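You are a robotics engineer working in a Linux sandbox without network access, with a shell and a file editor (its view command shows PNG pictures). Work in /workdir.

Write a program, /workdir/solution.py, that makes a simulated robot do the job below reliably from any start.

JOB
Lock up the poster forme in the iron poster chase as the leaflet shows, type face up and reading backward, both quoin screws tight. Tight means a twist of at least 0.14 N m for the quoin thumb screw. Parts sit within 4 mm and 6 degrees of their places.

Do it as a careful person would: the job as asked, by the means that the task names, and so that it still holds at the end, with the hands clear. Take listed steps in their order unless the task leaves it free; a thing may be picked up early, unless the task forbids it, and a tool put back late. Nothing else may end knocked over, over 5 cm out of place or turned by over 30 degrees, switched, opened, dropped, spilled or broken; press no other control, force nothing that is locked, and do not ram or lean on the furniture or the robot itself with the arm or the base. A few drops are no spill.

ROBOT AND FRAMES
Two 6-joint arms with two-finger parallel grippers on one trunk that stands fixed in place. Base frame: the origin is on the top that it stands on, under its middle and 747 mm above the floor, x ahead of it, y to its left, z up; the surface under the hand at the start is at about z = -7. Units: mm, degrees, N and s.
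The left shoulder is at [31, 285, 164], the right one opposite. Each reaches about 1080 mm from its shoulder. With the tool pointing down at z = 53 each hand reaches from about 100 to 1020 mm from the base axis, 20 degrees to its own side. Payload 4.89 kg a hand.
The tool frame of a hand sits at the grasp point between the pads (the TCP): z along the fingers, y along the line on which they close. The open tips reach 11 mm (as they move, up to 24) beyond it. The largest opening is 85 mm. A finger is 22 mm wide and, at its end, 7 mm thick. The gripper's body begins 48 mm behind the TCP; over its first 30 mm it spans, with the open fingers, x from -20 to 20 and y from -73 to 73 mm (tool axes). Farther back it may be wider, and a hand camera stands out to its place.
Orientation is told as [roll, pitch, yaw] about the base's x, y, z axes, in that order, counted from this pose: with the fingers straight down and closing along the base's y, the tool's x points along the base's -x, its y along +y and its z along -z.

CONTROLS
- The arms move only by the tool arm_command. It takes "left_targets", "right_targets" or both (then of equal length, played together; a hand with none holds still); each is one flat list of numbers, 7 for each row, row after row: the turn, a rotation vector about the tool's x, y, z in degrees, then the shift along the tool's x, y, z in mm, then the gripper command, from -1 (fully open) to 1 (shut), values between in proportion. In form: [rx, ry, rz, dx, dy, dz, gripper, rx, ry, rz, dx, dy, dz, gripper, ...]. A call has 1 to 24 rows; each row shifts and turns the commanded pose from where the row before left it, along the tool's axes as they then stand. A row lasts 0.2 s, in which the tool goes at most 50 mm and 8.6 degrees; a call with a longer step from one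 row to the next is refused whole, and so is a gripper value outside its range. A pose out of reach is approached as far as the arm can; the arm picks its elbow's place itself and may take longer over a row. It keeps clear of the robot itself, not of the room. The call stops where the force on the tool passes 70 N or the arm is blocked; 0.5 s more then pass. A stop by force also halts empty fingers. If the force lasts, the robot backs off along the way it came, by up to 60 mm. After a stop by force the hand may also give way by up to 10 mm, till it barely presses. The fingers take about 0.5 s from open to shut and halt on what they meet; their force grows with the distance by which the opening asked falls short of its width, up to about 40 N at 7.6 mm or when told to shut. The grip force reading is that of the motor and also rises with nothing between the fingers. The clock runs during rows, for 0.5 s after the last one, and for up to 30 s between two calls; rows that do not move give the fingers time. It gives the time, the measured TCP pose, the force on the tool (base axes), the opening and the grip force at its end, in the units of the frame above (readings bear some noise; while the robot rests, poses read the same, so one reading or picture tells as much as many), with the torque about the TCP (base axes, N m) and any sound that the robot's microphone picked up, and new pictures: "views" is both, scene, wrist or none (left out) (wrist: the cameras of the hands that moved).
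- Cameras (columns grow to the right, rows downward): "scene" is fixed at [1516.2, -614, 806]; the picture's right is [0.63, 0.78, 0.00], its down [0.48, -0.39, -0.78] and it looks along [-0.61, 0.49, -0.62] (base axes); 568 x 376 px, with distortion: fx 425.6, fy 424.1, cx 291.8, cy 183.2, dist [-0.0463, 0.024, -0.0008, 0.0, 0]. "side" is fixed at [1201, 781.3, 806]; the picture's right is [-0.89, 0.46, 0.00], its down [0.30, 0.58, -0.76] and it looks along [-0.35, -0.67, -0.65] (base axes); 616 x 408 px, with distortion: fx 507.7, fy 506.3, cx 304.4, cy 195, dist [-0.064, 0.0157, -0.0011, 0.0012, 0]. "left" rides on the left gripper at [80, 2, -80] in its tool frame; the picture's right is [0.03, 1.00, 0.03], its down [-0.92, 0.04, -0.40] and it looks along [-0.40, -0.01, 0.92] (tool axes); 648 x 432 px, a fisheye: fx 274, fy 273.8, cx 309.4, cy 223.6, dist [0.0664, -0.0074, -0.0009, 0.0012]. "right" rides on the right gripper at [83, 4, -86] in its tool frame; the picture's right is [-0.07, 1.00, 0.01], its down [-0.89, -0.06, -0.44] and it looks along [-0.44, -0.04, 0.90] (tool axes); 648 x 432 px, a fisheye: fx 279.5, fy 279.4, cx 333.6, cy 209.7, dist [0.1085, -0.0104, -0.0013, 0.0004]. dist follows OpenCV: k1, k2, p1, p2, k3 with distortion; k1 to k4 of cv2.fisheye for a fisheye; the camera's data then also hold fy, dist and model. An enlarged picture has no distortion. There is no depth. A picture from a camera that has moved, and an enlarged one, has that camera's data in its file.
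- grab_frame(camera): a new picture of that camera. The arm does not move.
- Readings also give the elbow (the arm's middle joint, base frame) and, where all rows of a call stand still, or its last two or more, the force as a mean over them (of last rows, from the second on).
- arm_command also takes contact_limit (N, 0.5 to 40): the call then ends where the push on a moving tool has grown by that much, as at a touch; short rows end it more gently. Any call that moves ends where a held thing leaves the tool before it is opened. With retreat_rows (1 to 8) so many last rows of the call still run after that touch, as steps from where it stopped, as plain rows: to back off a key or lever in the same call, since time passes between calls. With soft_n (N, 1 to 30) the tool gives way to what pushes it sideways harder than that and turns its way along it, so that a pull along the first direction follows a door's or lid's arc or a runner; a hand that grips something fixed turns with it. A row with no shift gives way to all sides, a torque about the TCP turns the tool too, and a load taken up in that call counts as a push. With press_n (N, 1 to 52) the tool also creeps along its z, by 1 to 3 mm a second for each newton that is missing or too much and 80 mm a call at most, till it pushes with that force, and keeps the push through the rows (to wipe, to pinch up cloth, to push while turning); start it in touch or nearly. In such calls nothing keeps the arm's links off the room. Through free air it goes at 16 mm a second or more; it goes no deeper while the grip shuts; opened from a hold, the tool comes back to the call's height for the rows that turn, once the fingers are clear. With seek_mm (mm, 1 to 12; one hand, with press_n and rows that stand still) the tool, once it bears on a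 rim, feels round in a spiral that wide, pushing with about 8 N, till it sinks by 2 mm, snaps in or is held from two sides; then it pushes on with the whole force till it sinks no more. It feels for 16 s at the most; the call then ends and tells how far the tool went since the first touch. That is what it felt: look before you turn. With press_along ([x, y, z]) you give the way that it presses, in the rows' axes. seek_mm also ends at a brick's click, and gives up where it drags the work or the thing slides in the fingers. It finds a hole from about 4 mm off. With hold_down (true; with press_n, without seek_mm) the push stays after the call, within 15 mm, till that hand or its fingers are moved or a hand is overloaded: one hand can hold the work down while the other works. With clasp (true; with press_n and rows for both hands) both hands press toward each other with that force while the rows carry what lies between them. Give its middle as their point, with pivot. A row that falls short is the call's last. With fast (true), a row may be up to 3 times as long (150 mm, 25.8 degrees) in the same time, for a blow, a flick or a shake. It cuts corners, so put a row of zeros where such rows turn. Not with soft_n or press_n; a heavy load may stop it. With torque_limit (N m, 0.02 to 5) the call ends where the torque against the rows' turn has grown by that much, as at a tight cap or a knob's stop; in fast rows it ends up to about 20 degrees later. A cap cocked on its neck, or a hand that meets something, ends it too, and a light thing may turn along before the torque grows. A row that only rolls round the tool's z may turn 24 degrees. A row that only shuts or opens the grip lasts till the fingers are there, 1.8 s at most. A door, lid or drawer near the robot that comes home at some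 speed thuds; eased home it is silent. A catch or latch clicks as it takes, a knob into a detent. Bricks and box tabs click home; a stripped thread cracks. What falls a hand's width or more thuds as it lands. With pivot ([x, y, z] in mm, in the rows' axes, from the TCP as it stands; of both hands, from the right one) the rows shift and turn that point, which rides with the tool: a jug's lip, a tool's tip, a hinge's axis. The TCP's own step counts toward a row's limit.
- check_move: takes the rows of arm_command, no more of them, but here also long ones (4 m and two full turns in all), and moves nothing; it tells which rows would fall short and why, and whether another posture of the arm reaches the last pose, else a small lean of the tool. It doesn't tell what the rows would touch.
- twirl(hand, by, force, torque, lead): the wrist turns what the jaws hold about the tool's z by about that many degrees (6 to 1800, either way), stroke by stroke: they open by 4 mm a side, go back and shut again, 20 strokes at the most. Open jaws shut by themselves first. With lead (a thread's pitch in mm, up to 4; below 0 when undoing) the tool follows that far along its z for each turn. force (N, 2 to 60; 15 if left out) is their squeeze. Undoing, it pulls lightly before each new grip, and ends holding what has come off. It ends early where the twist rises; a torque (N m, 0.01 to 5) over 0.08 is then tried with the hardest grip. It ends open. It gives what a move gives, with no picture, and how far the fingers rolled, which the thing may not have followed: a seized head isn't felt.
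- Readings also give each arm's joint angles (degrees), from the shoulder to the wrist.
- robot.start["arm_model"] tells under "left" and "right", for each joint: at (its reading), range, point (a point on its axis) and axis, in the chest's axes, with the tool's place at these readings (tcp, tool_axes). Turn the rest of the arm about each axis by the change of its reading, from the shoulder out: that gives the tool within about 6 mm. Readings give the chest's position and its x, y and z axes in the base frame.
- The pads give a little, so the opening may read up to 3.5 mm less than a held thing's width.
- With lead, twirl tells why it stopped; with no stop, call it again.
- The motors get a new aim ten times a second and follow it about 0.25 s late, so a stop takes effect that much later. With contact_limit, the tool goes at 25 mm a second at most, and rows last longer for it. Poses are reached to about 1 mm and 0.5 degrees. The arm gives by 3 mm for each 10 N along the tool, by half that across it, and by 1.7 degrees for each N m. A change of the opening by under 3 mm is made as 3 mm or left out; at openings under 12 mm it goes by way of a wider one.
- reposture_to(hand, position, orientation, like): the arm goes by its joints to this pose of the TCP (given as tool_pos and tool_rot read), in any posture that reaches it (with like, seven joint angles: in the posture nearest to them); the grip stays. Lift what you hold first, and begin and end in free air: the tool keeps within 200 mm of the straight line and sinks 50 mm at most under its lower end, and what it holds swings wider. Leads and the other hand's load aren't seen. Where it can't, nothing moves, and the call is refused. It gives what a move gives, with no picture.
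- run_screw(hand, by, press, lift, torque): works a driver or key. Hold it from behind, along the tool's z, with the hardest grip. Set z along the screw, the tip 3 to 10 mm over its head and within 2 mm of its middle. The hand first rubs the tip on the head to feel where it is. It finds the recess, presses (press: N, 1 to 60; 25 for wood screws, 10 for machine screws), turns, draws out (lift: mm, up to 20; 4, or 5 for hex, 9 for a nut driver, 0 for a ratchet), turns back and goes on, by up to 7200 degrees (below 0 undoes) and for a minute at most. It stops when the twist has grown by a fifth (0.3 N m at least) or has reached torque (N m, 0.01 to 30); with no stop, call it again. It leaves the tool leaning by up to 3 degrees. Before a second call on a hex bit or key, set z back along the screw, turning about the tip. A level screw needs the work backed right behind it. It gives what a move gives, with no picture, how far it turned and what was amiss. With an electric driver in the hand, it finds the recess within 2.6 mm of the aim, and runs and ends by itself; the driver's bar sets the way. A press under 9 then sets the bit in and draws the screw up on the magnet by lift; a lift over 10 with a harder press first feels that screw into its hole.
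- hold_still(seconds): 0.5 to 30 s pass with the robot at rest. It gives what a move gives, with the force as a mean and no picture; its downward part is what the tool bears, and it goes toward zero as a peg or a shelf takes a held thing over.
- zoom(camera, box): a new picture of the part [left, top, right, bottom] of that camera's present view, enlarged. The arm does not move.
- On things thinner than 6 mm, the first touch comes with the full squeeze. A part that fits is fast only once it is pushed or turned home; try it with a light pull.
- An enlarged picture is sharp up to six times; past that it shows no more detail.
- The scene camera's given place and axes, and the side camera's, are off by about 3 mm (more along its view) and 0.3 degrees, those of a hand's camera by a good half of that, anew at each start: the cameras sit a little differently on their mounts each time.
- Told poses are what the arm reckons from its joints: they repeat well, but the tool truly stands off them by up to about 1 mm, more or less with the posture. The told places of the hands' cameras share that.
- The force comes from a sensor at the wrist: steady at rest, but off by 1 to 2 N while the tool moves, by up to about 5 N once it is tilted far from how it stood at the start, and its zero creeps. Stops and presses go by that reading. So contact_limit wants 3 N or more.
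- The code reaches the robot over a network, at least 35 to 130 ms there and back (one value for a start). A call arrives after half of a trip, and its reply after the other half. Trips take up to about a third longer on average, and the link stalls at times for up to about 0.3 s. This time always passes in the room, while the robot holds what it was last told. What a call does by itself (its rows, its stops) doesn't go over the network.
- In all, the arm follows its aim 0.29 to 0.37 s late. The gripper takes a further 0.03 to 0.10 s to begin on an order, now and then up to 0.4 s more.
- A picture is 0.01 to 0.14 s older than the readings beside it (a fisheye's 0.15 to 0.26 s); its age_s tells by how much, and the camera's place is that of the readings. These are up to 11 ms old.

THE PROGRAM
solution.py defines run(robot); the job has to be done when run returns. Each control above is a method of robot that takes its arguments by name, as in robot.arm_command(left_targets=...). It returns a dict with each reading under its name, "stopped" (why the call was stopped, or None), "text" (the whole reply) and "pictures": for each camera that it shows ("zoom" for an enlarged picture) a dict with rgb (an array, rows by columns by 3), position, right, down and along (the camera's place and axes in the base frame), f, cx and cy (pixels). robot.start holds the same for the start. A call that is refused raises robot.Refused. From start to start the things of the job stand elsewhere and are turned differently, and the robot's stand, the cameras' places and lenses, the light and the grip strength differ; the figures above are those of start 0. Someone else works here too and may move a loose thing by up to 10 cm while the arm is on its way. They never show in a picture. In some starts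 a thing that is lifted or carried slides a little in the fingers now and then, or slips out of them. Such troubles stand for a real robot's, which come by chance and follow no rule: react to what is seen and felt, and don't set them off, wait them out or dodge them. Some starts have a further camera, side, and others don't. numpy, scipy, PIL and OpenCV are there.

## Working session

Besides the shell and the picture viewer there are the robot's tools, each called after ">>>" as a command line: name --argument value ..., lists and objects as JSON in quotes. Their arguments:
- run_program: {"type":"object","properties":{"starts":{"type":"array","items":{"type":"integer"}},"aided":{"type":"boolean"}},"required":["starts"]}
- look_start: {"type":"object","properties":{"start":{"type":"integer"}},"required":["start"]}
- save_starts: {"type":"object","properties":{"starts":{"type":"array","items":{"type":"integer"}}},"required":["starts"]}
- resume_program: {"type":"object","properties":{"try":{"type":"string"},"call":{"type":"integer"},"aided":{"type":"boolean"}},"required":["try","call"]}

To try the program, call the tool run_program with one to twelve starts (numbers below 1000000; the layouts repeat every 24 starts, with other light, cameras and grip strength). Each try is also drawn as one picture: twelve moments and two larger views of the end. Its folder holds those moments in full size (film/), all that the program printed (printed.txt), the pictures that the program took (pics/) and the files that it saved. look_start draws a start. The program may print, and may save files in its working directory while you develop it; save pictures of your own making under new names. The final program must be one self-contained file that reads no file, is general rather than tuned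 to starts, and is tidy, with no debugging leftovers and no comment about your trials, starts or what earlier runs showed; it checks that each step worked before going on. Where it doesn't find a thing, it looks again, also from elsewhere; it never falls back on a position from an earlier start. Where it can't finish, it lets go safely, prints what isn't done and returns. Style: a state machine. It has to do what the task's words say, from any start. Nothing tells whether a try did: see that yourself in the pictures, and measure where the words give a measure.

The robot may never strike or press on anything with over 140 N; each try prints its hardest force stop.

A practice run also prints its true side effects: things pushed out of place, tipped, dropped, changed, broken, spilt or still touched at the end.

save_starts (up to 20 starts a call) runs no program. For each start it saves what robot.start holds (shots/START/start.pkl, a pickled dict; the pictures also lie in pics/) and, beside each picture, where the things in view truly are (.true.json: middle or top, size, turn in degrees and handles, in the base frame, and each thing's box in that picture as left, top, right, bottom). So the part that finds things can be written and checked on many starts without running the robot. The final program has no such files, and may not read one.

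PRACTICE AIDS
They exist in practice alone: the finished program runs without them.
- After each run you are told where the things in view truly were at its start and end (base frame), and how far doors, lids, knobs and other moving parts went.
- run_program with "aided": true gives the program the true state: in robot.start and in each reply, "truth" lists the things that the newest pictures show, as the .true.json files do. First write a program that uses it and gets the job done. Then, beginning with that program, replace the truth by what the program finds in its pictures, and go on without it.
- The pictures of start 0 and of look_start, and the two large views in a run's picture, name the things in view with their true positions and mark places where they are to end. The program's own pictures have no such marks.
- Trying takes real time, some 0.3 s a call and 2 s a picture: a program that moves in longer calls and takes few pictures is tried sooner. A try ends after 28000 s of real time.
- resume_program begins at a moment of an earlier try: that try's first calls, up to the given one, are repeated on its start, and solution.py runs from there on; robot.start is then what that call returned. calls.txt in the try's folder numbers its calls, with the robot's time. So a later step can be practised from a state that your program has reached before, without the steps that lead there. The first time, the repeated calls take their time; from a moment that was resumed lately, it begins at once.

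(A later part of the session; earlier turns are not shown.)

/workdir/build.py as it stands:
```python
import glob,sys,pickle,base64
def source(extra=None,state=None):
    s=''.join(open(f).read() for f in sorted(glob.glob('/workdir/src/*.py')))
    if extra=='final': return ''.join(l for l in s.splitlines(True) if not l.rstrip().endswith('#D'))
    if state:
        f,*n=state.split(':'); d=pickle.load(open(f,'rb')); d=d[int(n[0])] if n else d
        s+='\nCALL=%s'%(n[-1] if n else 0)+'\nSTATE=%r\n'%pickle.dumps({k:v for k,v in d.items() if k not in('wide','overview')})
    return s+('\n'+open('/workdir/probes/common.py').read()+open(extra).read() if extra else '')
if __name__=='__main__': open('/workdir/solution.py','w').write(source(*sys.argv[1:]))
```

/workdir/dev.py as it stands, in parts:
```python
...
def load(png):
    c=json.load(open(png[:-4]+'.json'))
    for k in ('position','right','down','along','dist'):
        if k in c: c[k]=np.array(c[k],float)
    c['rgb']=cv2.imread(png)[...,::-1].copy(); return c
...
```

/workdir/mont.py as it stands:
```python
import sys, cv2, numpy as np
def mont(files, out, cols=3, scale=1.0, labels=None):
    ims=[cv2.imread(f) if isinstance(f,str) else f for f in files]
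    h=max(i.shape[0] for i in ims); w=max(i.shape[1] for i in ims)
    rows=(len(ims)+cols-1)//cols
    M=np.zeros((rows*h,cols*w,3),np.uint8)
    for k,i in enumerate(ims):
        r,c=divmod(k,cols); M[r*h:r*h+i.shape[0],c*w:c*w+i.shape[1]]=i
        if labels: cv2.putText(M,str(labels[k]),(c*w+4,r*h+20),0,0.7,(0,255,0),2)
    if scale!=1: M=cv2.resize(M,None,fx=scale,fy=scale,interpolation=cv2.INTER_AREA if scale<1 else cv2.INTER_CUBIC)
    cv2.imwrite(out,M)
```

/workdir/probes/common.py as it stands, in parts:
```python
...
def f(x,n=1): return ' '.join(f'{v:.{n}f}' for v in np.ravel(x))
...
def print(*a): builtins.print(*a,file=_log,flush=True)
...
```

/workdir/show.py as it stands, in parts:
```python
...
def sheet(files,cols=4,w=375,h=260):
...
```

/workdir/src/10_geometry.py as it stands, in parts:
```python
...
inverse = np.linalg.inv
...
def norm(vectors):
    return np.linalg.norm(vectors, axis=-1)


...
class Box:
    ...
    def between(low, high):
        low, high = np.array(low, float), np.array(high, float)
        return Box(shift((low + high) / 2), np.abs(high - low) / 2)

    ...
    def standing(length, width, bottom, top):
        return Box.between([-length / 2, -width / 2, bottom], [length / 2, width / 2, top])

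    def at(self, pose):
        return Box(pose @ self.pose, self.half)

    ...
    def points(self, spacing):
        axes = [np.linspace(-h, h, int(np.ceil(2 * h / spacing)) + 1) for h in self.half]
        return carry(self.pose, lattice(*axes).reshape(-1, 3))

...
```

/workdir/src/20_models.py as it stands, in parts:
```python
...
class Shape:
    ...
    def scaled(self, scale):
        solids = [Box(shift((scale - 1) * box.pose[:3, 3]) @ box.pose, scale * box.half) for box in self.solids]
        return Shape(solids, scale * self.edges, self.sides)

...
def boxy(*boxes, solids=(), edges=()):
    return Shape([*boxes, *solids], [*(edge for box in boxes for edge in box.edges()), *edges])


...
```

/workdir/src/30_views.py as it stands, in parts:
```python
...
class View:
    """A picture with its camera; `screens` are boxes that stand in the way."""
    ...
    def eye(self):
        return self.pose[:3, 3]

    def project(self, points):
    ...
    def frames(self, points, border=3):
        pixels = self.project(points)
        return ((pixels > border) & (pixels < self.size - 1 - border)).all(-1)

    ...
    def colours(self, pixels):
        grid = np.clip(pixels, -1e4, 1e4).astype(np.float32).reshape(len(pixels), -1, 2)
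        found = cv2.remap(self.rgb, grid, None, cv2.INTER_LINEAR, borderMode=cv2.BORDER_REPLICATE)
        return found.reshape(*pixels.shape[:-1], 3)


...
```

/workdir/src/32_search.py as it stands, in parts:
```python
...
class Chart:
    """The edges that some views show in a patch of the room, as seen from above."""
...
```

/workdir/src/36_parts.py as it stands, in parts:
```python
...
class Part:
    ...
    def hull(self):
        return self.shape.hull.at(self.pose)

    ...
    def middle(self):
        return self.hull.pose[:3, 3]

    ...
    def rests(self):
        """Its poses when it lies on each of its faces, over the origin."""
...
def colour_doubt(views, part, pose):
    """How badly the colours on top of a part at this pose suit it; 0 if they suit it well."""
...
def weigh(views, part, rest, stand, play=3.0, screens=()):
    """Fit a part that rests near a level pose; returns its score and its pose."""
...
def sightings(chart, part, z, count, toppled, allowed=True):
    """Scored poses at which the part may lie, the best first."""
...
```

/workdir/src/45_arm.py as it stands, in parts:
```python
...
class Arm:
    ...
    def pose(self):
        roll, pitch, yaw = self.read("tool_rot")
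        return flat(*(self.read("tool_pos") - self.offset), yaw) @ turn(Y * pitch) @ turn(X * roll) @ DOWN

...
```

```bash
cd /workdir && cat src/32_search.py src/34_fixtures.py; ls runs/036_start205/pics | head -40; cat show.py
```

```text
def fit(views, shape, pose, spans, screens=(), **spreads):
    """Move the shape onto its edges in the views.

    `spans` tells how far to search for each of x, y, z, rx, ry, rz (the
    shape's own axes) and scale; those named as `spreads` only follow along.
    Returns the pose, the scale and the share of the edges in sight that the
    pictures bear out, which is 0 if too few are in sight.
    """
    solids = [box.at(pose) for box in shape.solids]
    points, facings = carry(pose, shape.points), shape.facings @ pose[:3, :3].T
    seen = [view.sees(points, [*solids, *screens]) & ((facings * (view.eye - points)).sum(1) >= 0) for view in views]
    if np.sum(seen) < 30:
        return pose, 1.0, 0.0

    def placed(numbers):
        named = dict(zip([*spans, *spreads], numbers))
        x, y, z, rx, ry, rz, scale = (named.get(key, 0.0) for key in ("x", "y", "z", "rx", "ry", "rz", "scale"))
        return pose @ shift([x, y, z]) @ turn([rx, ry, rz]), 1 + scale

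    def trace(numbers):
        moved, scale = placed(numbers)
        return [carry(moved, scale * shape.points[mask]) for mask in seen]

    tangents = [shape.tangents[mask] @ pose[:3, :3].T for mask in seen]
    numbers, support = align(views, trace, tangents, list(spans.values()), spreads.values())
    return *placed(numbers), support.sum() / (len(support) + 10)


class Chart:
    """The edges that some views show in a patch of the room, as seen from above."""
    BINS = 12

    def __init__(self, views, low, high, step):
        self.views, self.low, self.step = views, np.array(low[:2], float), step
        self.cells = ((np.array(high[:2]) - self.low) // step).astype(int)
        self.levels = {}

    def points(self, z, split=1):
        grid = lattice(*[np.arange(split * count) / split for count in self.cells])
        return np.insert(self.low + self.step * grid, 2, z, -1)

    def blank(self, table, corners):
        cells = np.int32(np.rint((corners[:, :2] - self.low) / self.step))
        cv2.fillConvexPoly(table, cv2.convexHull(cells[:, ::-1]), 0)

    def outside(self, boxes):
        free = np.ones(self.cells, np.uint8)
        for box in boxes:
            self.blank(free, box.points(1e4))
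        return free

    def edges(self, z):
        """For each direction, how clear an edge there is in each cell at this height, from 0 to 100."""
        if z not in self.levels:
            fine = self.points(z, 2)
            total, weight = np.full((self.BINS, *self.cells), 0.002, np.float32), np.full(self.cells, 0.01)
            for view in self.views:
                seen = view.sees(fine[::2, ::2])
                if seen.any():
                    j, i, columns, rows = cv2.boundingRect(seen.astype(np.uint8))
                    image = view.colours(view.project(fine[2 * i:2 * (i + rows), 2 * j:2 * (j + columns)]))
                    total[:, i:i + rows, j:j + columns] += self.respond(image) * seen[i:i + rows, j:j + columns]
                    weight += seen
            self.levels[z] = (100 * total / weight).astype(np.int16)
        return self.levels[z]

    def respond(self, image):
        image = cv2.GaussianBlur(np.log(image + 40), (0, 0), 0.7)
        dx, dy = np.gradient(image, axis=(0, 1))
        xx, xy, yy = (np.einsum("ijk,ijk->ij", a, b) for a, b in ((dx, dx), (dx, dy), (dy, dy)))
        sharp = cv2.morphologyEx(np.sqrt(xx + yy), cv2.MORPH_TOPHAT, np.ones((7, 7), np.uint8))
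        peak = cv2.dilate(sharp, np.ones((3, 3), np.uint8))
        clear = sharp * peak / (peak ** 2 + 0.03 ** 2)
        maps = []
        for cos, sin, _ in (toward(yaw).tolist() for yaw in np.arange(self.BINS) * 180 / self.BINS):
            share = (sin * sin * xx - 2 * sin * cos * xy + cos * cos * yy) / (xx + yy + 1e-9)
            near = cv2.dilate(clear * cv2.pow(share, 8), np.ones((3, 3), np.uint8))[::2, ::2]
            maps.append(near - 0.7 * cv2.blur(near, (15, 15)))
        return np.array(maps)

    def search(self, shape, z, count, period=360, allowed=True):
        """The likeliest poses of a shape that stands at this height."""
        level = np.flatnonzero(np.abs(shape.tangents[:, 2]) < 0.75)[::3]
        points, directions = shape.points[level], heading(shape.tangents[level])
        rim = int(norm(points[:, :2]).max() / self.step) + 2
        heights = z + 4 * np.rint(points[:, 2] / 4)
        tables = {height: np.pad(self.edges(height), ((0, 0), (rim, rim), (rim, rim))) for height in set(heights)}
        best, yaws = np.zeros(self.cells, np.int16), np.zeros(self.cells, np.float32)
        for yaw in np.linspace(0, period, int(period * rim / 100) + 1, endpoint=False):
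            cells = np.rint(carry(turn(Z * yaw), points)[:, :2] / self.step).astype(int) + rim
            bins = np.rint((directions + yaw) * self.BINS / 180).astype(int) % self.BINS
            score = np.zeros(self.cells, np.int16)
            for (i, j), height, which in zip(cells, heights, bins):
                score += tables[height][which, i:i + self.cells[0], j:j + self.cells[1]]
            yaws[score > best] = yaw
            best = np.maximum(best, score)
        best *= allowed
        poses = []
        while len(poses) < count and best.any():
            i, j = np.unravel_index(best.argmax(), best.shape)
            poses.append(flat(*(self.low + self.step * np.array([i, j])), z, yaws[i, j]))
            self.blank(best, carry(poses[-1], np.clip(shape.hull.points(1e4), [-70, -15, 0], [70, 15, 0])))
            cv2.circle(best, (int(j), int(i)), 4, 0, -1)
        return poses


# ----------------------------------------------------------------------------
# Finding the chase and the standing cards
# ----------------------------------------------------------------------------
SCALES = np.arange(0.88, 1.13, 0.03)


def find_chase(view, low, high, z, step):
    """The pose, scale and support of the chase in one view; its white label tells which wall is the head."""
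    def best_fit(guesses):
        spans = dict(x=1.7 * step, y=1.7 * step, rz=step, scale=0.02)
        fits = [(scale, *fit([view], CHASE.scaled(scale), pose, spans)) for pose, scale in guesses]
        scale, pose, growth, support = max(fits, key=last, default=(1.0, np.eye(4), 1.0, 0.0))
        return pose, scale * growth, support

    chart = Chart([view], low, high, step)
    found, size, _ = best_fit((pose, scale) for scale in SCALES for pose in chart.search(CHASE.scaled(scale), z, 2, 180))
    labels = [size * Box.standing(40, 8, LOW, LOW).at(shift(Y * (depth + WALL) / 2)).points(2) for depth in INSIDE[::-1]]
    ways = [found @ turn(Z * spin) for spin in range(0, 360, 90)]
    whiteness = [view.colours(view.project(carry(way, label))).mean() for way, label in zip(ways, 2 * labels)]
    heads = [way for way, white in zip(ways, whiteness) if white > sorted(whiteness)[-2] + 35]
    return best_fit(itertools.product(heads, SCALES))


def calibrate(views, pose, scale, offsets):
    """Fit the chase, at the height that was felt, and the hands' cameras to each other.

    Returns the pose, the scale and the support, and for each arm its camera's
    correction and how far its told poses lie off.
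    """
    arms = list(dict.fromkeys(view.arm for view in views))
    lenses = {view.arm: shift(carry(inverse(view.tool), view.eye)) for view in views}
    pose, growth, _ = fit(views, CHASE.scaled(scale), pose, dict(x=6, y=6, rz=1, scale=0.05))
    state = pose, scale * growth, {arm: (np.eye(4), offsets[arm]) for arm in arms}

    def changed(numbers):
        hands = {arm: (lenses[arm] @ shift(own[:3]) @ turn(own[3:6]) @ inverse(lenses[arm]) @ state[2][arm][0],
                       state[2][arm][1] + [*own[6:], 0]) for arm, own in zip(arms, numbers[4:].reshape(-1, 8))}
        return state[0] @ flat(*numbers[:2], 0, numbers[2]), state[1] * (1 + numbers[3]), hands

    def trace(numbers):
        moved, size, hands = changed(numbers)
        return [carry(view.tool @ inverse(view.tool @ hands[view.arm][0]) @ shift(hands[view.arm][1]) @ moved,
                      size * CHASE.points[mask]) for view, mask in zip(views, seen)]

    shape = CHASE.scaled(state[1]).at(pose)
    seen = [view.sees(shape.points, [box.grown(-0.5) for box in shape.solids]) for view in views]
    spreads = [5, 5, 1, 0.05] + [0.5, 0.5, 0.8, 0.1, 0.1, 0.1, 0.2, 0.2] * len(arms)
    for coarse in (6, 3, 1.5, 1):
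        numbers, support = align(views, trace, [shape.tangents[mask] for mask in seen], [], spreads, coarse)
        state = changed(numbers)
    return state[0], state[1], support.mean(), state[2]


def find_cards(views, chase_pose, z, exact=()):
    """The standing cards behind the chase's head, as placed shapes; the exact views have the last word."""
    region = Box.between([-520, 80, -100], [520, 460, 100]).at(chase_pose)
    corners = region.grown(240).points(1e4)
    chart, cards = Chart(views, corners.min(0), corners.max(0), 8), []

    def refined(pose, scale, play, witnesses=views):
        spans = dict(x=play, y=1.5 * play, rz=play / 6, scale=0.012)
        pose, growth, support = fit(witnesses, CARD.scaled(scale), pose, spans, [one.solids[0] for one in cards])
        return pose, scale * growth, support

    def judged(pose, scale):
        """The cameras disagree a little, so each view bears the card out by itself."""
        pose, scale, _ = refined(pose, scale, 3)
        screens, spans = [one.solids[0] for one in cards], dict(x=2, y=2, z=2, rz=0.3)
        return pose, scale, np.mean([fit([view], CARD.scaled(scale), pose, spans, screens)[2] for view in views])

    while len(cards) < 2:
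        feet = [CHASE.solids[-1].at(chase_pose), *(one.solids[1] for one in cards)]
        feet = [foot.grown([-15, -15, 3]) for foot in feet]
        allowed = (region.distance(chart.points(z)) < 0) & chart.outside([foot.grown(30) for foot in feet])
        tries = [refined(pose, scale, 10) for scale in np.arange(0.9, 1.11, 0.025)
                 for pose in chart.search(CARD.scaled(scale), z, 6, allowed=allowed)
                 if not any(CARD.solids[1].grown([-25, -25, 0]).at(pose).meets(foot) for foot in feet)]
        tries = [judged(*refined(pose, scale, 4)[:2]) for pose, scale, _ in sorted(tries, key=last)[-10:]]
        pose, scale, support = max(tries, key=last, default=(None, None, 0.0))
        if support < 0.48:
            break
        was=pose#D
        for play in (6, 4, 2) if exact else ():
            pose, scale, _ = refined(pose, scale, play, exact)
        print('card',f([support,scale],3),f((pose-was)[:2,3]),f(carry(inverse(chase_pose),pose[:3,3])))#D
        cards.append(CARD.scaled(scale).at(pose))
    return cards


000_left.json
000_left.png
000_right.json
000_right.png
000_scene.json
000_scene.png
000_side.json
000_side.png
003_scene.json
003_scene.png
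004_side.json
004_side.png
006_right.json
006_right.png
008_left.json
008_left.png
013_zoom.json
013_zoom.png
017_zoom.json
017_zoom.png
020_zoom.json
020_zoom.png
024_zoom.json
024_zoom.png
036_zoom.json
036_zoom.png
040_zoom.json
040_zoom.png
043_zoom.json
043_zoom.png
047_zoom.json
047_zoom.png
058_zoom.json
058_zoom.png
062_zoom.json
062_zoom.png
067_zoom.json
067_zoom.png
073_zoom.json
073_zoom.png
import sys,glob,cv2,numpy as np
def sheet(files,cols=4,w=375,h=260):
    ims=[]
    for f in files:
        im=cv2.imread(f) if isinstance(f,str) else f; k=min(w/im.shape[1],h/im.shape[0]); im=cv2.resize(im,None,fx=k,fy=k,interpolation=cv2.INTER_AREA)[:h,:w]
        o=np.zeros((h,w,3),'u1'); o[:im.shape[0],:im.shape[1]]=im
        if isinstance(f,str): cv2.putText(o,f.split('/')[-1][:-4],(2,14),0,.5,(0,255,255),1,cv2.LINE_AA)
        ims.append(o)
    ims+=[ims[0]*0]*(-len(ims)%cols)
    cv2.imwrite('/workdir/v/a.png',np.vstack([np.hstack(ims[i:i+cols]) for i in range(0,len(ims),cols)]))
if __name__=='__main__':
    F=sys.argv[1:]; c=min(len(F),4 if len(F)>6 or len(F)==4 else 3); w=min(1500//c,640); sheet(F,c,w,w*7//10)
```

```bash
cd /workdir && cat dev.py | head -30; cat runs/036_start205/pics/058_zoom.json | head -c 600; echo; cat > t.py <<'EOF'
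from off import *
import show,json
def pics(run,a,z):
    out=[]
    for j in sorted(glob.glob(f'/workdir/runs/{run}/pics/*_zoom.json'),key=lambda s:int(s.split('/')[-1].split('_')[0])):
        n=int(j.split('/')[-1].split('_')[0])
        if a<=n<=z:
            d=json.load(open(j)); d['rgb']=cv2.imread(j[:-4]+'png')[...,::-1]; out.append(View(d))
    return out
def survey_views(run):
    S=pickle.load(open(f'/workdir/runs/{run}/S.pkl','rb'))
    V=pics(run,0,150); d=S[max(S)]
    k=[i for i,v in enumerate(V) if v.eye[2]>340 and i>6][:3]
    return [V[i] for i in k],d
if __name__=='__main__':
    ims=[]
    for run in sys.argv[1:]:
        V,d=survey_views(run); top=d['chase'][2,3]-12
        c=Chart(V,(650,120),(1000,600),2); P=c.points(top+21,2); v=max(V,key=lambda v:v.frames(P).mean())
        im=np.uint8(v.colours(v.project(P))*v.frames(P)[...,None])[...,::-1].copy(); cv2.putText(im,run,(2,14),0,.5,(0,255,255),1); ims.append(im)
    show.sheet(ims,4,400,292)
EOF
python t.py 034_start162 034_start165 034_start167 035_start172 035_start175 035_start176 035_start177 035_start186 036_start194 036_start199 036_start205 036_start213
```

```text
import json,glob,pickle,numpy as np,cv2
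from mont import mont
def load(png):
    c=json.load(open(png[:-4]+'.json'))
    for k in ('position','right','down','along','dist'):
        if k in c: c[k]=np.array(c[k],float)
    c['rgb']=cv2.imread(png)[...,::-1].copy(); return c
def proj(c,P):
    d=np.asarray(P,float)-c['position']; x,y,z=d@c['right'],d@c['down'],d@c['along']
    fy=c.get('fy',c['f']); k=c.get('dist')
    if c.get('model')=='fisheye':
        r=np.hypot(x,y)+1e-9; th=np.arctan2(r,z); td=th*(1+k[0]*th**2+k[1]*th**4+k[2]*th**6+k[3]*th**8); a,b=td*x/r,td*y/r
    else:
        a,b=x/z,y/z
        if k is not None:
            r2=a*a+b*b; m=1+k[0]*r2+k[1]*r2*r2
            a,b=a*m+2*k[2]*a*b+k[3]*(r2+2*a*a), b*m+k[2]*(r2+2*b*b)+2*k[3]*a*b
    return np.stack([c['cx']+c['f']*a,c['cy']+fy*b],-1)
def ortho(c,x0,y0,z,half,res,yaw=0):
    g=np.arange(-half,half,res); A,B=np.meshgrid(g,g,indexing='ij'); t=np.radians(yaw)
    X=x0+A*np.cos(t)-B*np.sin(t); Y=y0+A*np.sin(t)+B*np.cos(t)
    uv=proj(c,np.stack([X,Y,0*X+z],-1)).astype('f4')
    return cv2.remap(c['rgb'][...,::-1].copy(),uv[...,0],uv[...,1],cv2.INTER_CUBIC)
def ray(c,uv):
    uv=np.asarray(uv,float).reshape(-1,1,2)
    K=np.array([[c['f'],0,c['cx']],[0,c.get('fy',c['f']),c['cy']],[0,0,1.]])
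    if c.get('model')=='fisheye': n=cv2.fisheye.undistortPoints(uv,K,c['dist'][:4])
    else: n=cv2.undistortPoints(uv,K,c.get('dist'))
    n=n.reshape(-1,2); d=n[:,:1]*c['right']+n[:,1:]*c['down']+c['along']
    return d/np.linalg.norm(d,axis=1,keepdims=True)
{"position": [749.4, 369.3, 418.7], "right": [0.0403, 0.9974, -0.06], "down": [0.8977, -0.0098, 0.4405], "along": [0.4388, -0.0716, -0.8957], "f": 390.1, "cx": 273.1, "cy": 473.3, "age_s": 0.205}
```

View /workdir/v/a.png

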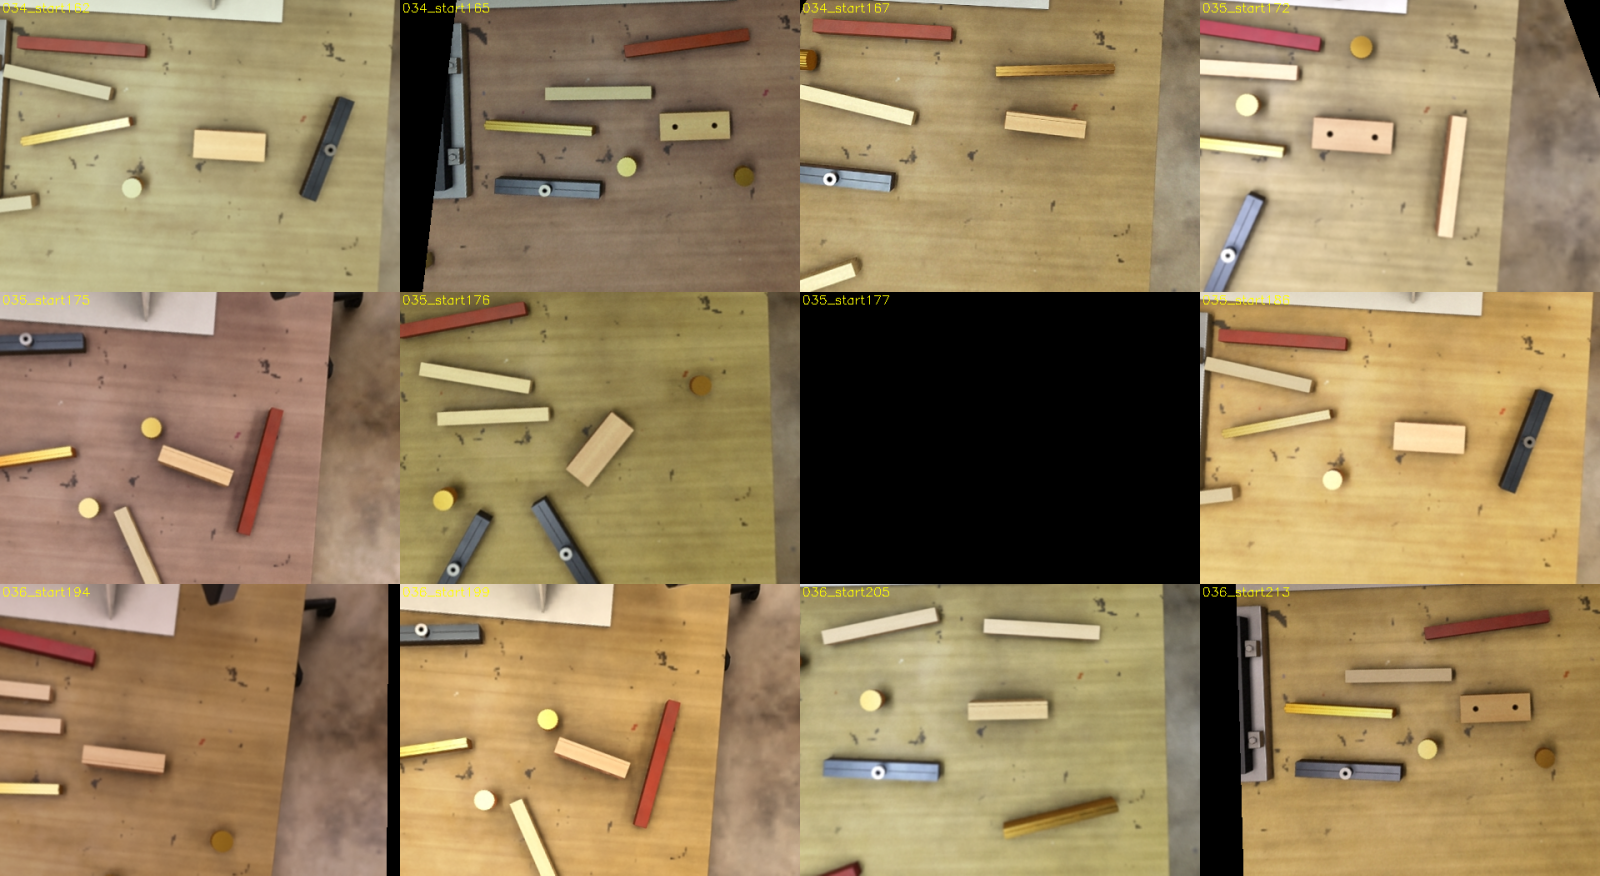

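```bash
cd /workdir && cp t.py t_blk.py && cat > t.py <<'EOF'
from t_blk import *
import t_blk
t_blk.print=lambda *a:None
R=sys.argv[1:]
for run in R:
    V,d=survey_views(run); k=d['scale']; top=d['chase'][2,3]-12*k
    c=Chart(V,(680,150),(950,520),2)
    p=Part('block',boxy(Box.standing(91,37.5,0,22)).scaled(k))
    s=sightings(c,p,top,4,True); score,pose=s[0]
    p.pose=pose; v=max(V,key=lambda v:v.frames(p.hull.points(10)).mean()-norm(v.eye-p.middle)/1e3)
    best=[]
    edge=pose[2,2]<.5
    for L,W,H in itertools.product((88,90,92,94),(34,36,38,40),(18,20,22,24)):
        q=Part('block',boxy(Box.standing(L,W,0,H)).scaled(k)); rest=q.rests()[int(edge)]
        best.append((weigh([v],q,rest,pose@inverse(p.rest),2)[0],L,W,H))
    best.sort(reverse=True)
    print(run,f(k),edge,f([o[0] for o in s[:3]]),f(p.middle,0),[(round(float(b[0]),2),*b[1:]) for b in best[:3]],'doubt',f(colour_doubt([v],p,pose)))
EOF
export OMP_NUM_THREADS=1 OPENBLAS_NUM_THREADS=1; (python t.py 034_start162 034_start165 034_start167 035_start172 035_start175 035_start176 036_start200 036_start203 &  python t.py 035_start186 036_start194 036_start199 036_start205 036_start213 036_start204 036_start206 036_start209; wait)
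```

```text
035_start186 0.94 False 0.58 0.48 0.41 826 395 5 [(0.91, 92, 36, 18), (0.89, 90, 36, 20), (0.89, 92, 36, 20)] doubt 0.00
036_start194 1.03 False 0.47 0.40 0.39 855 173 1 [(0.58, 88, 40, 24), (0.57, 90, 40, 18), (0.57, 88, 38, 24)] doubt 0.00
036_start199 0.95 False 0.50 0.41 0.41 704 197 2 [(0.57, 94, 36, 18), (0.57, 94, 34, 18), (0.56, 94, 34, 20)] doubt 0.00
036_start205 1.00 False 0.39 0.30 0.30 691 386 7 [(0.45, 88, 34, 18), (0.45, 92, 36, 18), (0.45, 92, 34, 18)] doubt 0.00
036_start213 0.92 False 0.53 0.41 0.34 799 474 6 [(0.86, 90, 36, 22), (0.86, 92, 36, 18), (0.86, 92, 36, 20)] doubt 0.00
036_start204 1.03 False 0.44 0.31 0.28 811 390 4 [(0.83, 92, 36, 18), (0.81, 90, 36, 18), (0.8, 90, 34, 22)] doubt 0.00
036_start206 0.99 False 0.83 0.58 0.57 793 348 6 [(0.87, 90, 36, 24), (0.87, 92, 36, 22), (0.87, 92, 36, 24)] doubt 0.00
036_start209 1.06 False 0.65 0.41 0.40 774 283 2 [(0.86, 92, 36, 18), (0.83, 92, 36, 20), (0.79, 90, 34, 24)] doubt 0.00
034_start162 0.94 False 0.57 0.45 0.30 825 395 5 [(0.9, 92, 36, 18), (0.87, 92, 36, 20), (0.87, 94, 36, 18)] doubt 0.00
034_start165 0.92 False 0.53 0.34 0.32 802 473 5 [(0.84, 92, 36, 18), (0.81, 90, 34, 22), (0.8, 92, 34, 18)] doubt 0.00
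034_start167 1.01 False 0.44 0.42 0.40 808 411 10 [(0.65, 94, 34, 22), (0.63, 94, 34, 24), (0.62, 94, 34, 20)] doubt 0.00
035_start172 1.05 False 0.64 0.49 0.42 813 303 1 [(0.87, 92, 36, 18), (0.83, 92, 36, 20), (0.82, 94, 36, 18)] doubt 0.00
035_start175 0.95 True 0.48 0.47 0.46 859 354 10 [(0.77, 92, 34, 20), (0.75, 94, 34, 18), (0.75, 92, 38, 20)] doubt 0.00
035_start176 0.96 False 0.47 0.29 0.28 839 360 4 [(0.83, 92, 36, 18), (0.8, 92, 34, 20), (0.79, 92, 34, 18)] doubt 0.00
036_start200 0.96 False 0.46 0.28 0.26 841 361 4 [(0.76, 92, 34, 20), (0.75, 92, 34, 18), (0.73, 92, 34, 22)] doubt 0.00
036_start203 0.97 False 0.62 0.39 0.38 822 285 1 [(0.84, 92, 36, 18), (0.81, 92, 36, 20), (0.81, 94, 36, 18)] doubt 0.00
```

```bash
cd /workdir && cat > t.py <<'EOF'
from t_blk import *
R=sorted(g.split('/')[1] for g in glob.glob('runs/03[456]_*'))[int(sys.argv[1])::2]
for run in R:
    if not os.path.exists(f'runs/{run}/S.pkl'): continue
    V,d=survey_views(run); k=d['scale']; top=d['chase'][2,3]-12*k
    corners = Box.between([-700, -420, 0], [700, 330, 0]).at(d['chase']).points(1e4)
    c=Chart(V,corners.min(0),corners.max(0),2); out=[]
    for dims in ((92,35.5,0,18.5),(91,35,0,17),(91,35,0,20)):
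        p=Part('block',boxy(Box.standing(*dims)).scaled(k))
        s=sorted([(a+.14*(b[2,2]<.9),b) for a,b in sightings(c,p,top,4,True)],key=lambda o:-o[0]); p.pose=s[0][1]
        far=[a for a,b in s if norm(b[:3,3]-p.pose[:3,3])>60]
        out.append(f'{s[0][0]:.2f} {far[0]:.2f} {int(p.pose[2,2]<.5)} '+f(p.middle[:2],0))
    print(run,' | '.join(out))
EOF
export OMP_NUM_THREADS=1 OPENBLAS_NUM_THREADS=1; (python t.py 0 &  python t.py 1; wait) | sort
```

```text
034_start144 0.80 0.46 0 766 394 | 0.78 0.55 0 766 394 | 0.86 0.49 0 766 393
034_start145 0.81 0.58 0 801 204 | 0.79 0.63 0 802 203 | 0.82 0.55 0 801 204
034_start146 0.78 0.66 1 859 269 | 0.70 0.57 1 860 269 | 0.88 0.59 1 859 270
034_start147 0.89 0.74 0 860 281 | 0.86 0.78 1 971 328 | 0.84 0.77 0 860 281
034_start148 0.87 0.72 0 814 302 | 0.77 0.77 1 854 -146 | 0.83 0.66 0 813 302
034_start155 0.86 0.35 0 823 285 | 0.80 0.42 0 823 285 | 0.83 0.38 0 823 285
034_start158 0.73 0.45 0 794 346 | 0.68 0.40 0 793 346 | 0.71 0.41 0 793 346
034_start162 0.71 0.59 0 825 395 | 0.68 0.65 0 825 395 | 0.68 0.57 0 825 395
034_start164 0.77 0.52 0 849 399 | 0.69 0.55 0 848 400 | 0.81 0.51 0 849 399
034_start165 0.68 0.64 0 555 -43 | 0.65 0.51 0 802 474 | 0.63 0.44 0 801 474
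034_start167 0.72 0.63 1 799 412 | 0.70 0.52 0 603 -24 | 0.69 0.58 1 799 412
035_start168 0.68 0.40 0 766 390 | 0.68 0.44 0 766 390 | 0.68 0.42 0 766 390
035_start171 0.92 0.78 0 862 285 | 0.92 0.72 0 862 285 | 0.91 0.77 0 862 285
035_start172 0.87 0.70 0 813 303 | 0.86 0.63 0 813 303 | 0.86 0.70 0 813 303
035_start173 0.56 0.54 0 631 49 | 0.58 0.49 1 874 65 | 0.52 0.37 0 632 50
035_start174 0.67 0.64 0 798 451 | 0.67 0.65 1 851 89 | 0.64 0.52 0 798 451
035_start175 0.69 0.65 0 578 -428 | 0.73 0.67 0 577 -428 | 0.74 0.68 1 859 354
035_start176 0.62 0.56 0 605 -435 | 0.65 0.61 1 868 21 | 0.59 0.51 0 606 -435
035_start177 0.73 0.56 0 967 -240 | 0.70 0.58 0 967 -240 | 0.72 0.56 0 967 -240
035_start178 0.88 0.59 0 824 357 | 0.81 0.61 0 824 357 | 0.85 0.60 0 824 357
035_start186 0.74 0.55 0 825 395 | 0.74 0.70 0 825 395 | 0.71 0.53 0 825 395
035_start188 0.68 0.66 0 855 402 | 0.68 0.62 1 887 37 | 0.69 0.62 0 855 402
035_start191 0.75 0.49 1 800 412 | 0.56 0.44 1 857 -57 | 0.82 0.37 1 800 412
036_start193 0.76 0.62 0 802 206 | 0.72 0.47 0 802 206 | 0.78 0.56 0 801 206
036_start194 0.68 0.60 1 860 269 | 0.57 0.53 0 553 -439 | 0.64 0.55 1 861 270
036_start199 0.58 0.57 1 835 -182 | 0.80 0.77 1 949 278 | 0.71 0.56 1 859 350
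036_start200 0.61 0.58 0 842 363 | 0.64 0.62 0 610 -434 | 0.60 0.51 0 612 -434
036_start203 0.83 0.55 0 822 285 | 0.78 0.51 0 822 285 | 0.82 0.44 0 822 285
036_start204 0.65 0.52 0 813 390 | 0.64 0.62 0 813 391 | 0.66 0.51 0 813 390
036_start205 0.62 0.46 0 608 -452 | 0.59 0.54 1 704 389 | 0.63 0.42 0 622 -453
036_start206 0.83 0.66 0 793 348 | 0.78 0.64 0 793 348 | 0.82 0.64 0 793 348
036_start208 0.56 0.48 0 796 378 | 0.62 0.56 1 856 16 | 0.48 0.46 0 596 39
036_start209 0.87 0.46 0 774 283 | 0.84 0.49 0 774 283 | 0.84 0.49 0 774 283
036_start212 0.70 0.63 0 850 405 | 0.64 0.62 1 881 36 | 0.70 0.60 0 850 404
036_start213 0.58 0.52 0 799 474 | 0.69 0.60 1 871 114 | 0.58 0.54 0 799 474
```

```bash
cd /workdir && cat src/65_raking.py; cat t_job.py; python build.py final; awk 'length>120{print FILENAME":"FNR": "length}' src/*.py | wc -l; awk 'length>120' solution.py
```

```text
# ----------------------------------------------------------------------------
# Bringing in parts that no hand can take: with the finger tips, or with a stick
# ----------------------------------------------------------------------------
RAKES = {"side stick": 0, "beech stick": 5, "rule": 45, "quoin": 55}
FINGER_BLADE = Box(shift(Z * (tip_reach(0) - 19)) @ turn(Y * -90), np.array([19, FINGER_THICKNESS, FINGER_WIDTH / 2]))
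RUN_UP, STRIDE, STRIDES = 7.0, 16.0, 9
DOUBTS = [(0, 0.14), (-2j, 0.14), (2j, 0.14), (0, 0.05), (0, 0.33)]  # errors of aim, with angles of friction


@dataclass
class Stroke:
    """The tool goes `way` from `start`, which should bring the part to `end`, nearer by `gain`."""
    arm: Arm
    part: Part
    start: np.ndarray
    way: np.ndarray
    end: np.ndarray
    gain: float


@dataclass
class Slabs:
    """Many rectangles seen from above, in complex numbers: their middles, directions and half diagonals."""
    middle: np.ndarray
    facing: np.ndarray
    half: np.ndarray

    def __getitem__(self, which):
        return Slabs(self.middle[which], self.facing[which], self.half[which])

    def nearest(self, point):
        local = (point - self.middle) / self.facing
        return self.middle + self.facing * (np.clip(local.real, -self.half.real, self.half.real)
                                            + 1j * np.clip(local.imag, -self.half.imag, self.half.imag))

    def extent(self, way):
        local = way / self.facing
        return np.abs(local.real) * self.half.real + np.abs(local.imag) * self.half.imag

    def overlaps(self, other):
        """The four normals that could part each pair, pointing away from the other, and the overlap along each."""
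        normals = np.array([self.facing, 1j * self.facing, other.facing, 1j * other.facing])
        apart = ((self.middle - other.middle) / normals).real
        return normals * np.copysign(1, apart), self.extent(normals) + other.extent(normals) - np.abs(apart)


def shove(slabs, blades, friction):
    """Push each slab with its blade along the real axis; returns its shift and its turn after each stride."""
    slabs, blades, each = replace(slabs), replace(blades), np.arange(len(slabs.half))
    inertia, track = 0.8 * np.abs(slabs.half) ** 2, []
    for _ in range(8 * STRIDES + 1):
        track.append([slabs.middle, slabs.facing])
        blades.middle = blades.middle + STRIDE / 8
        normals, depths = slabs.overlaps(blades)
        side = depths.argmin(0)
        normal, depth = normals[side, each], np.maximum(depths.min(0), 0)
        corner = np.where(side < 2, blades.nearest(1e4 * normal), slabs.nearest(-1e4 * normal))
        swing = 1j * (slabs.nearest(blades.nearest(corner)) - slabs.middle)
        force = 1 - swing * swing.real / (inertia + np.abs(swing) ** 2)
        force = normal * np.exp(1j * np.clip(np.angle(force / normal), -friction, friction))
        spin = (force * swing.conj()).real / inertia
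        amount = depth / ((force + swing * spin) / normal).real
        slabs.middle, slabs.facing = slabs.middle + amount * force, slabs.facing * np.exp(1j * amount * spin)
    middles, facings = np.transpose(track[::8], (1, 2, 0))
    return middles - middles[:, :1], np.angle(facings / facings[:, :1], deg=True)


def rake_grasps(rake):
    """Pairs of like grasps, at one end of a long part and at the other."""
    length, width, _ = 2 * rake.shape.solids[0].half
    inset = 10 + RAKES[rake.kind] / 3
    return [[Grasp(turn(Z * end) @ shift(X * (inset - length / 2)) @ bite(width, 2.5, -tilt, flip), width, 0.0)
             for end in (0, 180)] for tilt, flip in ((10, 0), (10, 180), (32, 0), (32, 180), (52, 180))]


def blade_of(rake, hold):
    """A held rake as a box in the tool's frame, with its x toward the free end."""
    box = rake.shape.solids[0].at(hold)
    return Box(box.pose @ turn(Z * 180 * (box.pose[:3, 0] @ box.pose[:3, 3] < 0)), box.half)


class Raking:
    def __init__(self, planner):
        self.planner, self.rig, self.bench = planner, planner.rig, planner.bench
        self.idle = Counter()  # how often each rake has been taken up since the last stroke

    @cached_property
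    def easy_spots(self):
        """Where on the open bench a hand can come straight down."""
        spots = lattice(np.arange(-600, 601, 15), np.arange(-330, 241, 15), [0]).reshape(-1, 3)
        spots = np.insert(carry(self.bench.chase, spots)[:, :2], 2, self.bench.top, 1)
        spots = spots[np.min([box.distance(spots) for box in self.bench.fixtures()], 0) > 40]
        easy = np.zeros(len(spots), bool)
        for arm in self.rig.arms:
            space = self.rig.space(arm, self.bench.parts)
            postures = arm.linkage.postures(flats(*spots.T, 0) @ bite(30, 2.5)) * [1, 1, 1, 1, 1, 0]
            easy |= np.median([space.arm_room(postures + [0, 0, 0, 0, 0, roll]) for roll in (-90, 0, 90)], 0) > 14
        return cKDTree(spots[easy, :2])

    def remoteness(self, part, poses):
        ends = part.shape.hull.pose[:3, 3] + np.outer([0, -1, 1], X) * max(part.shape.size[0] / 2 - 25, 0)
        points = placed_balls(poses.reshape(-1, 4, 4), np.insert(ends, 3, 0, 1))[..., :2]
        distances = self.easy_spots.query(points)[0]
        return (0.6 * distances[:, 0] + 0.4 * distances.min(1)).reshape(poses.shape[:-2])

    def candidates(self, part, blade):
        """Strokes of a blade from all sides: the heading of each, its first tool pose, the part and the blade."""
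        stand = part.pose @ inverse(part.rest)
        half = np.ptp(carry(part.rest, part.shape.points), axis=0)[:2] @ [0.5, 0.5j]
        tools, soles = [], []
        clearance = 7.5 if any(card.solids[1].distance(part.hull.points(30)).min() < 60 for card in self.bench.cards) else 4.5
        for pitch in (0, 20, 34, 47, 60, 75, 90, 110):
            tool = turn(Y * pitch) @ shift(X * -blade.half[0]) @ inverse(blade.pose)
            tools.append(shift(Z * (clearance - blade.at(tool).points(1e3)[:, 2].min())) @ tool)
            points = blade.at(tools[-1]).points(3)
            points = points[points[:, 2] < 17, :2]
            soles.append([(points.max(0) + sign * points.min(0)) @ [0.5, 0.5j] for sign in (1, -1)])
        yaws = np.arange(0, 360, 15)
        ahead = self.remoteness(part, np.array([shift(50 * toward(yaw)) @ part.pose for yaw in yaws]))
        yaws = yaws[ahead < self.remoteness(part, part.pose) + 8]
        sides = (0, 180, 90, -90, 72, -72, 108, -108)
        which, side, yaw, share = lattice(range(len(tools)), sides, yaws, range(-4, 5)).reshape(-1, 4).T
        ease = np.where((side == 180) & (which < 3), 0.5, 1)  # drawn at a low pitch, it may wedge on the part
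        (centre, sole), facing = np.array(soles)[which].T, np.exp(1j * np.radians(side))
        slabs = Slabs(0 * sole, np.exp(1j * np.radians(heading(stand[:, 0]) - yaw)), half + 0 * sole)
        tips = 0.22j * share * np.maximum(slabs.extent(1j), 36) - 260
        for _ in range(12):
            tips += np.maximum(-slabs.overlaps(Slabs(tips + facing * centre, facing, sole))[1].min(0) - RUN_UP, 0)
        starts = flats(*part.middle[:2], self.bench.top, yaw) @ flats(tips.real, tips.imag, 0, side)
        found = yaw, starts @ np.array(tools)[which], slabs, Slabs(tips + facing * centre, facing, sole), ease
        return [values[tips.real < 60] for values in found]

    def outcomes(self, part, yaws, slabs, blades, error, friction):
        """The part's pose after each stride of each stroke."""
        moved, turned = shove(slabs, replace(blades, middle=blades.middle + error), friction)
        moved = moved * np.exp(1j * np.radians(yaws))[:, None]
        return shift(part.middle) @ flats(moved.real, moved.imag, 0, turned) @ shift(-part.middle) @ part.pose

    def stroke(self, arm, part, rake=None, hold=None, margin=8.0):
        """The stroke that helps a part most, with a rake held so or with the shut fingers; None if none does."""
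        blade = blade_of(rake, hold) if rake else FINGER_BLADE
        opening, space = 2 * blade.half[1] * bool(rake), self.rig.space(arm, [part, rake])
        found = self.candidates(part, blade)
        free = space.arm_room(arm.linkage.postures(found[1]), opening) > margin
        if not free.any():
            return None
        yaws, starts, slabs, blades, ease = (values[free] for values in found)
        ends = np.array([self.outcomes(part, yaws, slabs, blades, *doubt) for doubt in DOUBTS])
        lengths = STRIDE * np.arange(STRIDES + 1)
        gains = ease[:, None] * (self.remoteness(part, part.pose) - self.remoteness(part, ends).max(0) - 0.05 * lengths)
        outline, best = np.insert(part.shape.hull.points(12), 3, 0, 1), None
        beside = [box for box in (*BASES, *space.tall, *space.low) if box.distance(part.middle) < 260]
        for index in np.argsort(-gains.max(1))[spread_out(len(gains), 100)]:
            points = placed_balls(ends[0, index], outline)[..., :3]
            room = np.min([box.distance(points) for box in beside] + [20 + 0 * points[..., 0]], 0)
            worth = gains[index] + 5 * (room.mean(1) - room[0].mean())
            worth *= np.cumprod((room.min(1) > min(room[0].min() - 1, 5)) & self.bench.supports(points.mean(1)))
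            if worth.max() > (best.gain if best else 6):
                tools = np.array([shift(Z * HOVER), *(shift(toward(yaws[index]) * s) for s in lengths)]) @ starts[index]
                free = space.arm_room(arm.linkage.postures(tools), opening) > margin
                free &= space.tip_room(tools, [*fingers(opening), *(rake.boxes(hold) if rake else [])]) > 3
                worth *= np.cumprod(free)[1:]
                step = worth.argmax()
                if worth[step] > (best.gain if best else 6):
                    way = toward(yaws[index]) * lengths[step]
                    best = Stroke(arm, part, starts[index], way, ends[0, index, step], worth[step])
        return best

    def nudges(self, part):
        """The best stroke of each hand's shut fingers, if it has one."""
        return filter(None, (self.stroke(arm, part) for arm in self.rig.arms))

    def next_move(self, part, margin, gain):
        """The move that takes a rake for a part, or lays one ready; None if no rake gains that much."""
        rakes = [one for one in self.bench.loose([part])
                 if one.kind in RAKES and self.idle[one] < 5 and self.planner.in_reach(one)]
        moves, uses = [], {}
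        for rake in rakes:
            key = rake if norm(rake.middle - part.middle) < 320 else rake.kind
            if key not in uses:
                uses[key] = []
                for arm, pair in itertools.product(self.rig.arms, rake_grasps(rake)):
                    stroke = self.stroke(arm, part, rake, inverse(pair[0].pose), margin)
                    if stroke and stroke.gain > gain:
                        cost = 12 * RAKES[rake.kind] - 2 * stroke.gain - 250 * self.planner.in_reach(part, stroke.end)
                        uses[key] += [(cost + 3000 / stroke.gain, arm, grasp, None) for grasp in pair]
            if uses[key]:
                moves += filter(None, [self.planner.move_toward(rake, sorted(uses[key], key=first))])
        move = min(moves, key=lambda one: one.cost, default=None)
        if move:
            self.idle[move.part] += 1
        return move
from off import *
import off
from multiprocessing import Pool
cv2.setNumThreads(1)
off.note=off.say=lambda *a:None
def pickworld(s):
    G=[os.path.basename(g) for g in sorted(glob.glob('runs/03[5-9]_*')+glob.glob('runs/04*')) if int(g.split('start')[1])%24==s%24 and 'calibrated' in open(g+'/log.txt').read(900)]
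    k=s//24%(len(G)+1)
    if not k: return world(s%24)
    S=pickle.load(open(f'runs/{G[k-1]}/S.pkl','rb')); return world(s%24,next(S[n] for n in sorted(S) if sum(q is not None for _,q in S[n]['parts'])>10))
def one(s):
    job=pickworld(s); b=job.bench; out=[]; t0=time.time(); rng=np.random.default_rng(s); P=job.planner
    off.print=lambda *a: out.append('<'+a[0][:60]+'>') if a[0].startswith(('Set','Not')) else None
    def scatter(p,c,r):
        while True:
            T=flat(*(c[:2]+rng.uniform(.4,1)*r*toward(rng.uniform(0,360))[:2]),b.top,rng.uniform(0,360) if p.pose is None else heading(p.pose[:,0])+rng.uniform(-20,20))
            if not any(p.shape.hull.grown(8).at(T).meets(x) for x in b.low([p])+BASES) and min(norm(T[:2,3]-[60,y]) for y in(420,-420))<1075: p.pose=T; return
    for p in b.steps:
        if p.pose is None: scatter(p,carry(b.chase,[400,-40,0]),150)
    if s>=24:
        for i in rng.choice(17,3,replace=False): scatter(b.steps[i],b.steps[i].middle,90)
    b.note_extent()
    class H:
        def pick(s,arm,p,g): arm.held,arm.hold,arm.gripped=p,inverse(g.squared.pose),g.width; out.append(p.kind[:2]+':'+arm.name[0]+'~'*any(g.lean))
        def put_aside(s,m): m.arm.held=None; m.part.pose=m.goal; out[-1]+='b' if b.in_chase(m.part.middle) else '_'
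        def put_in(s,m):
            m.arm.held=None; m.part.pose=b.settled(m.part,shift(-2.5*m.setting.slid*m.part.place[:3,0])@m.goal); out.pop()
        def hand_over(s,m): m.arm.held=None; out.append('HAND'); s.pick(m.onward.arm,m.part,m.onward.grasp)
        def seat(s,m): m.arm.held=None; m.part.pose=m.part.place@shift(-7*Z); out.pop()
        def tighten(s,p,q):
            a,g=P.turning_hold(p,p.place@shift(-13.5*Z)); out.extend([f'<tilt {g.cost}>']*(g.cost>0))
            p.home=True
        def push(s,p,way,short,*a): p.pose=shift(way*(way@(p.place-p.pose)[:3,3]-short))@p.pose; p.home=not short
        def sweep(s,k):
            p=k.part; p.pose=k.end; c=p.middle
            for _ in range(20):
                a=(2+.05*norm(k.way))*(3 if rng.random()<.15 else 1); T=flat(*(c[:2]+a*rng.normal(size=2)),0,a*rng.normal())@shift(-c*[1,1,0])@k.end
                if not any(p.shape.hull.at(T).meets(x) for x in b.low([p,k.arm.held])): p.pose=T; break
            out.append(f'({k.part.kind[:2]}{k.gain:.0f})')
    job.hands=H(); job.raking_from=int(os.environ.get("RF",job.raking_from))
    def inspect(): job.inspected=job.part.kind if job.part else 'all'; return State.CHOOSE
    job.inspect=inspect; job.leave=lambda:State.END; job.recover=lambda:job.free_hand(job.busy_arm) if job.busy_arm else State.CHOOSE; off.PATIENCE=15
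    job.run(State.CHOOSE); ok=all(p.near_place(4,6) for p in b.steps)
    print(s,'ok' if ok else 'FAIL',f(time.time()-t0,0),' '.join(out)[:400],flush=True)
    if not ok: cv2.imwrite(f'v/rake{s}.png',plot(job,[p for p in b.loose() if not P.in_reach(p,p.pose)])); pickle.dump([p.pose for p in b.parts],open(f'v/fail{s}.pkl','wb'))
with Pool(2) as P: P.map(one,[int(a) for a in sys.argv[1:]] or range(24),1)
19
    found, size, _ = best_fit((pose, scale) for scale in SCALES for pose in chart.search(CHASE.scaled(scale), z, 2, 180))
    labels = [size * Box.standing(40, 8, LOW, LOW).at(shift(Y * (depth + WALL) / 2)).points(2) for depth in INSIDE[::-1]]
        return view.sees(carry(part.pose @ inverse(part.rest), part.shape.at(part.rest).upper_half().points)).mean() > share
        offsets = np.linspace(-1, 1, 7) * (length / 2 - 10) if length > 60 else np.array([0, -1, 1]) * min(length / 3.5, 8)
            lean, rise = angle * np.cross(tool[:3, 1], Z) @ tool[:3, :3], np.radians(abs(angle)) * (grasp.width / 2 + 11)
        grasps = [grasp for grasp in dict.fromkeys(end[2] for end in ends) if abs((part.pose @ grasp.pose)[2, 1]) < 0.05]
        moves = (self.stage(part, shift(Z * (height - carry(way, part.shape.edges)[..., 2].min())) @ way, held, shun=shun)
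        outline, (depth, breadth, _) = carry(inverse(frame), body.points(5)), np.abs(frame.T @ part.place)[:3, :3] @ body.half
            styles += [(0, 50, 2.0, -20), (0, 16, 2.0, -12), (25, 0, 2.0, -8), (-25, 0, 2.0, -8), (0, 50, wall - 3.2, 20)]
                front, low_front = (points[points[:, 2] < top, 0].max() for top in (part.shape.size[2], 2 * body.half[2]))
        clearance = 7.5 if any(card.solids[1].distance(part.hull.points(30)).min() < 60 for card in self.bench.cards) else 4.5
        identify(Chart(views, corners.min(0), corners.max(0), 2), bench.parts, bench.top, bench.low(), ("screw", "block"))
```

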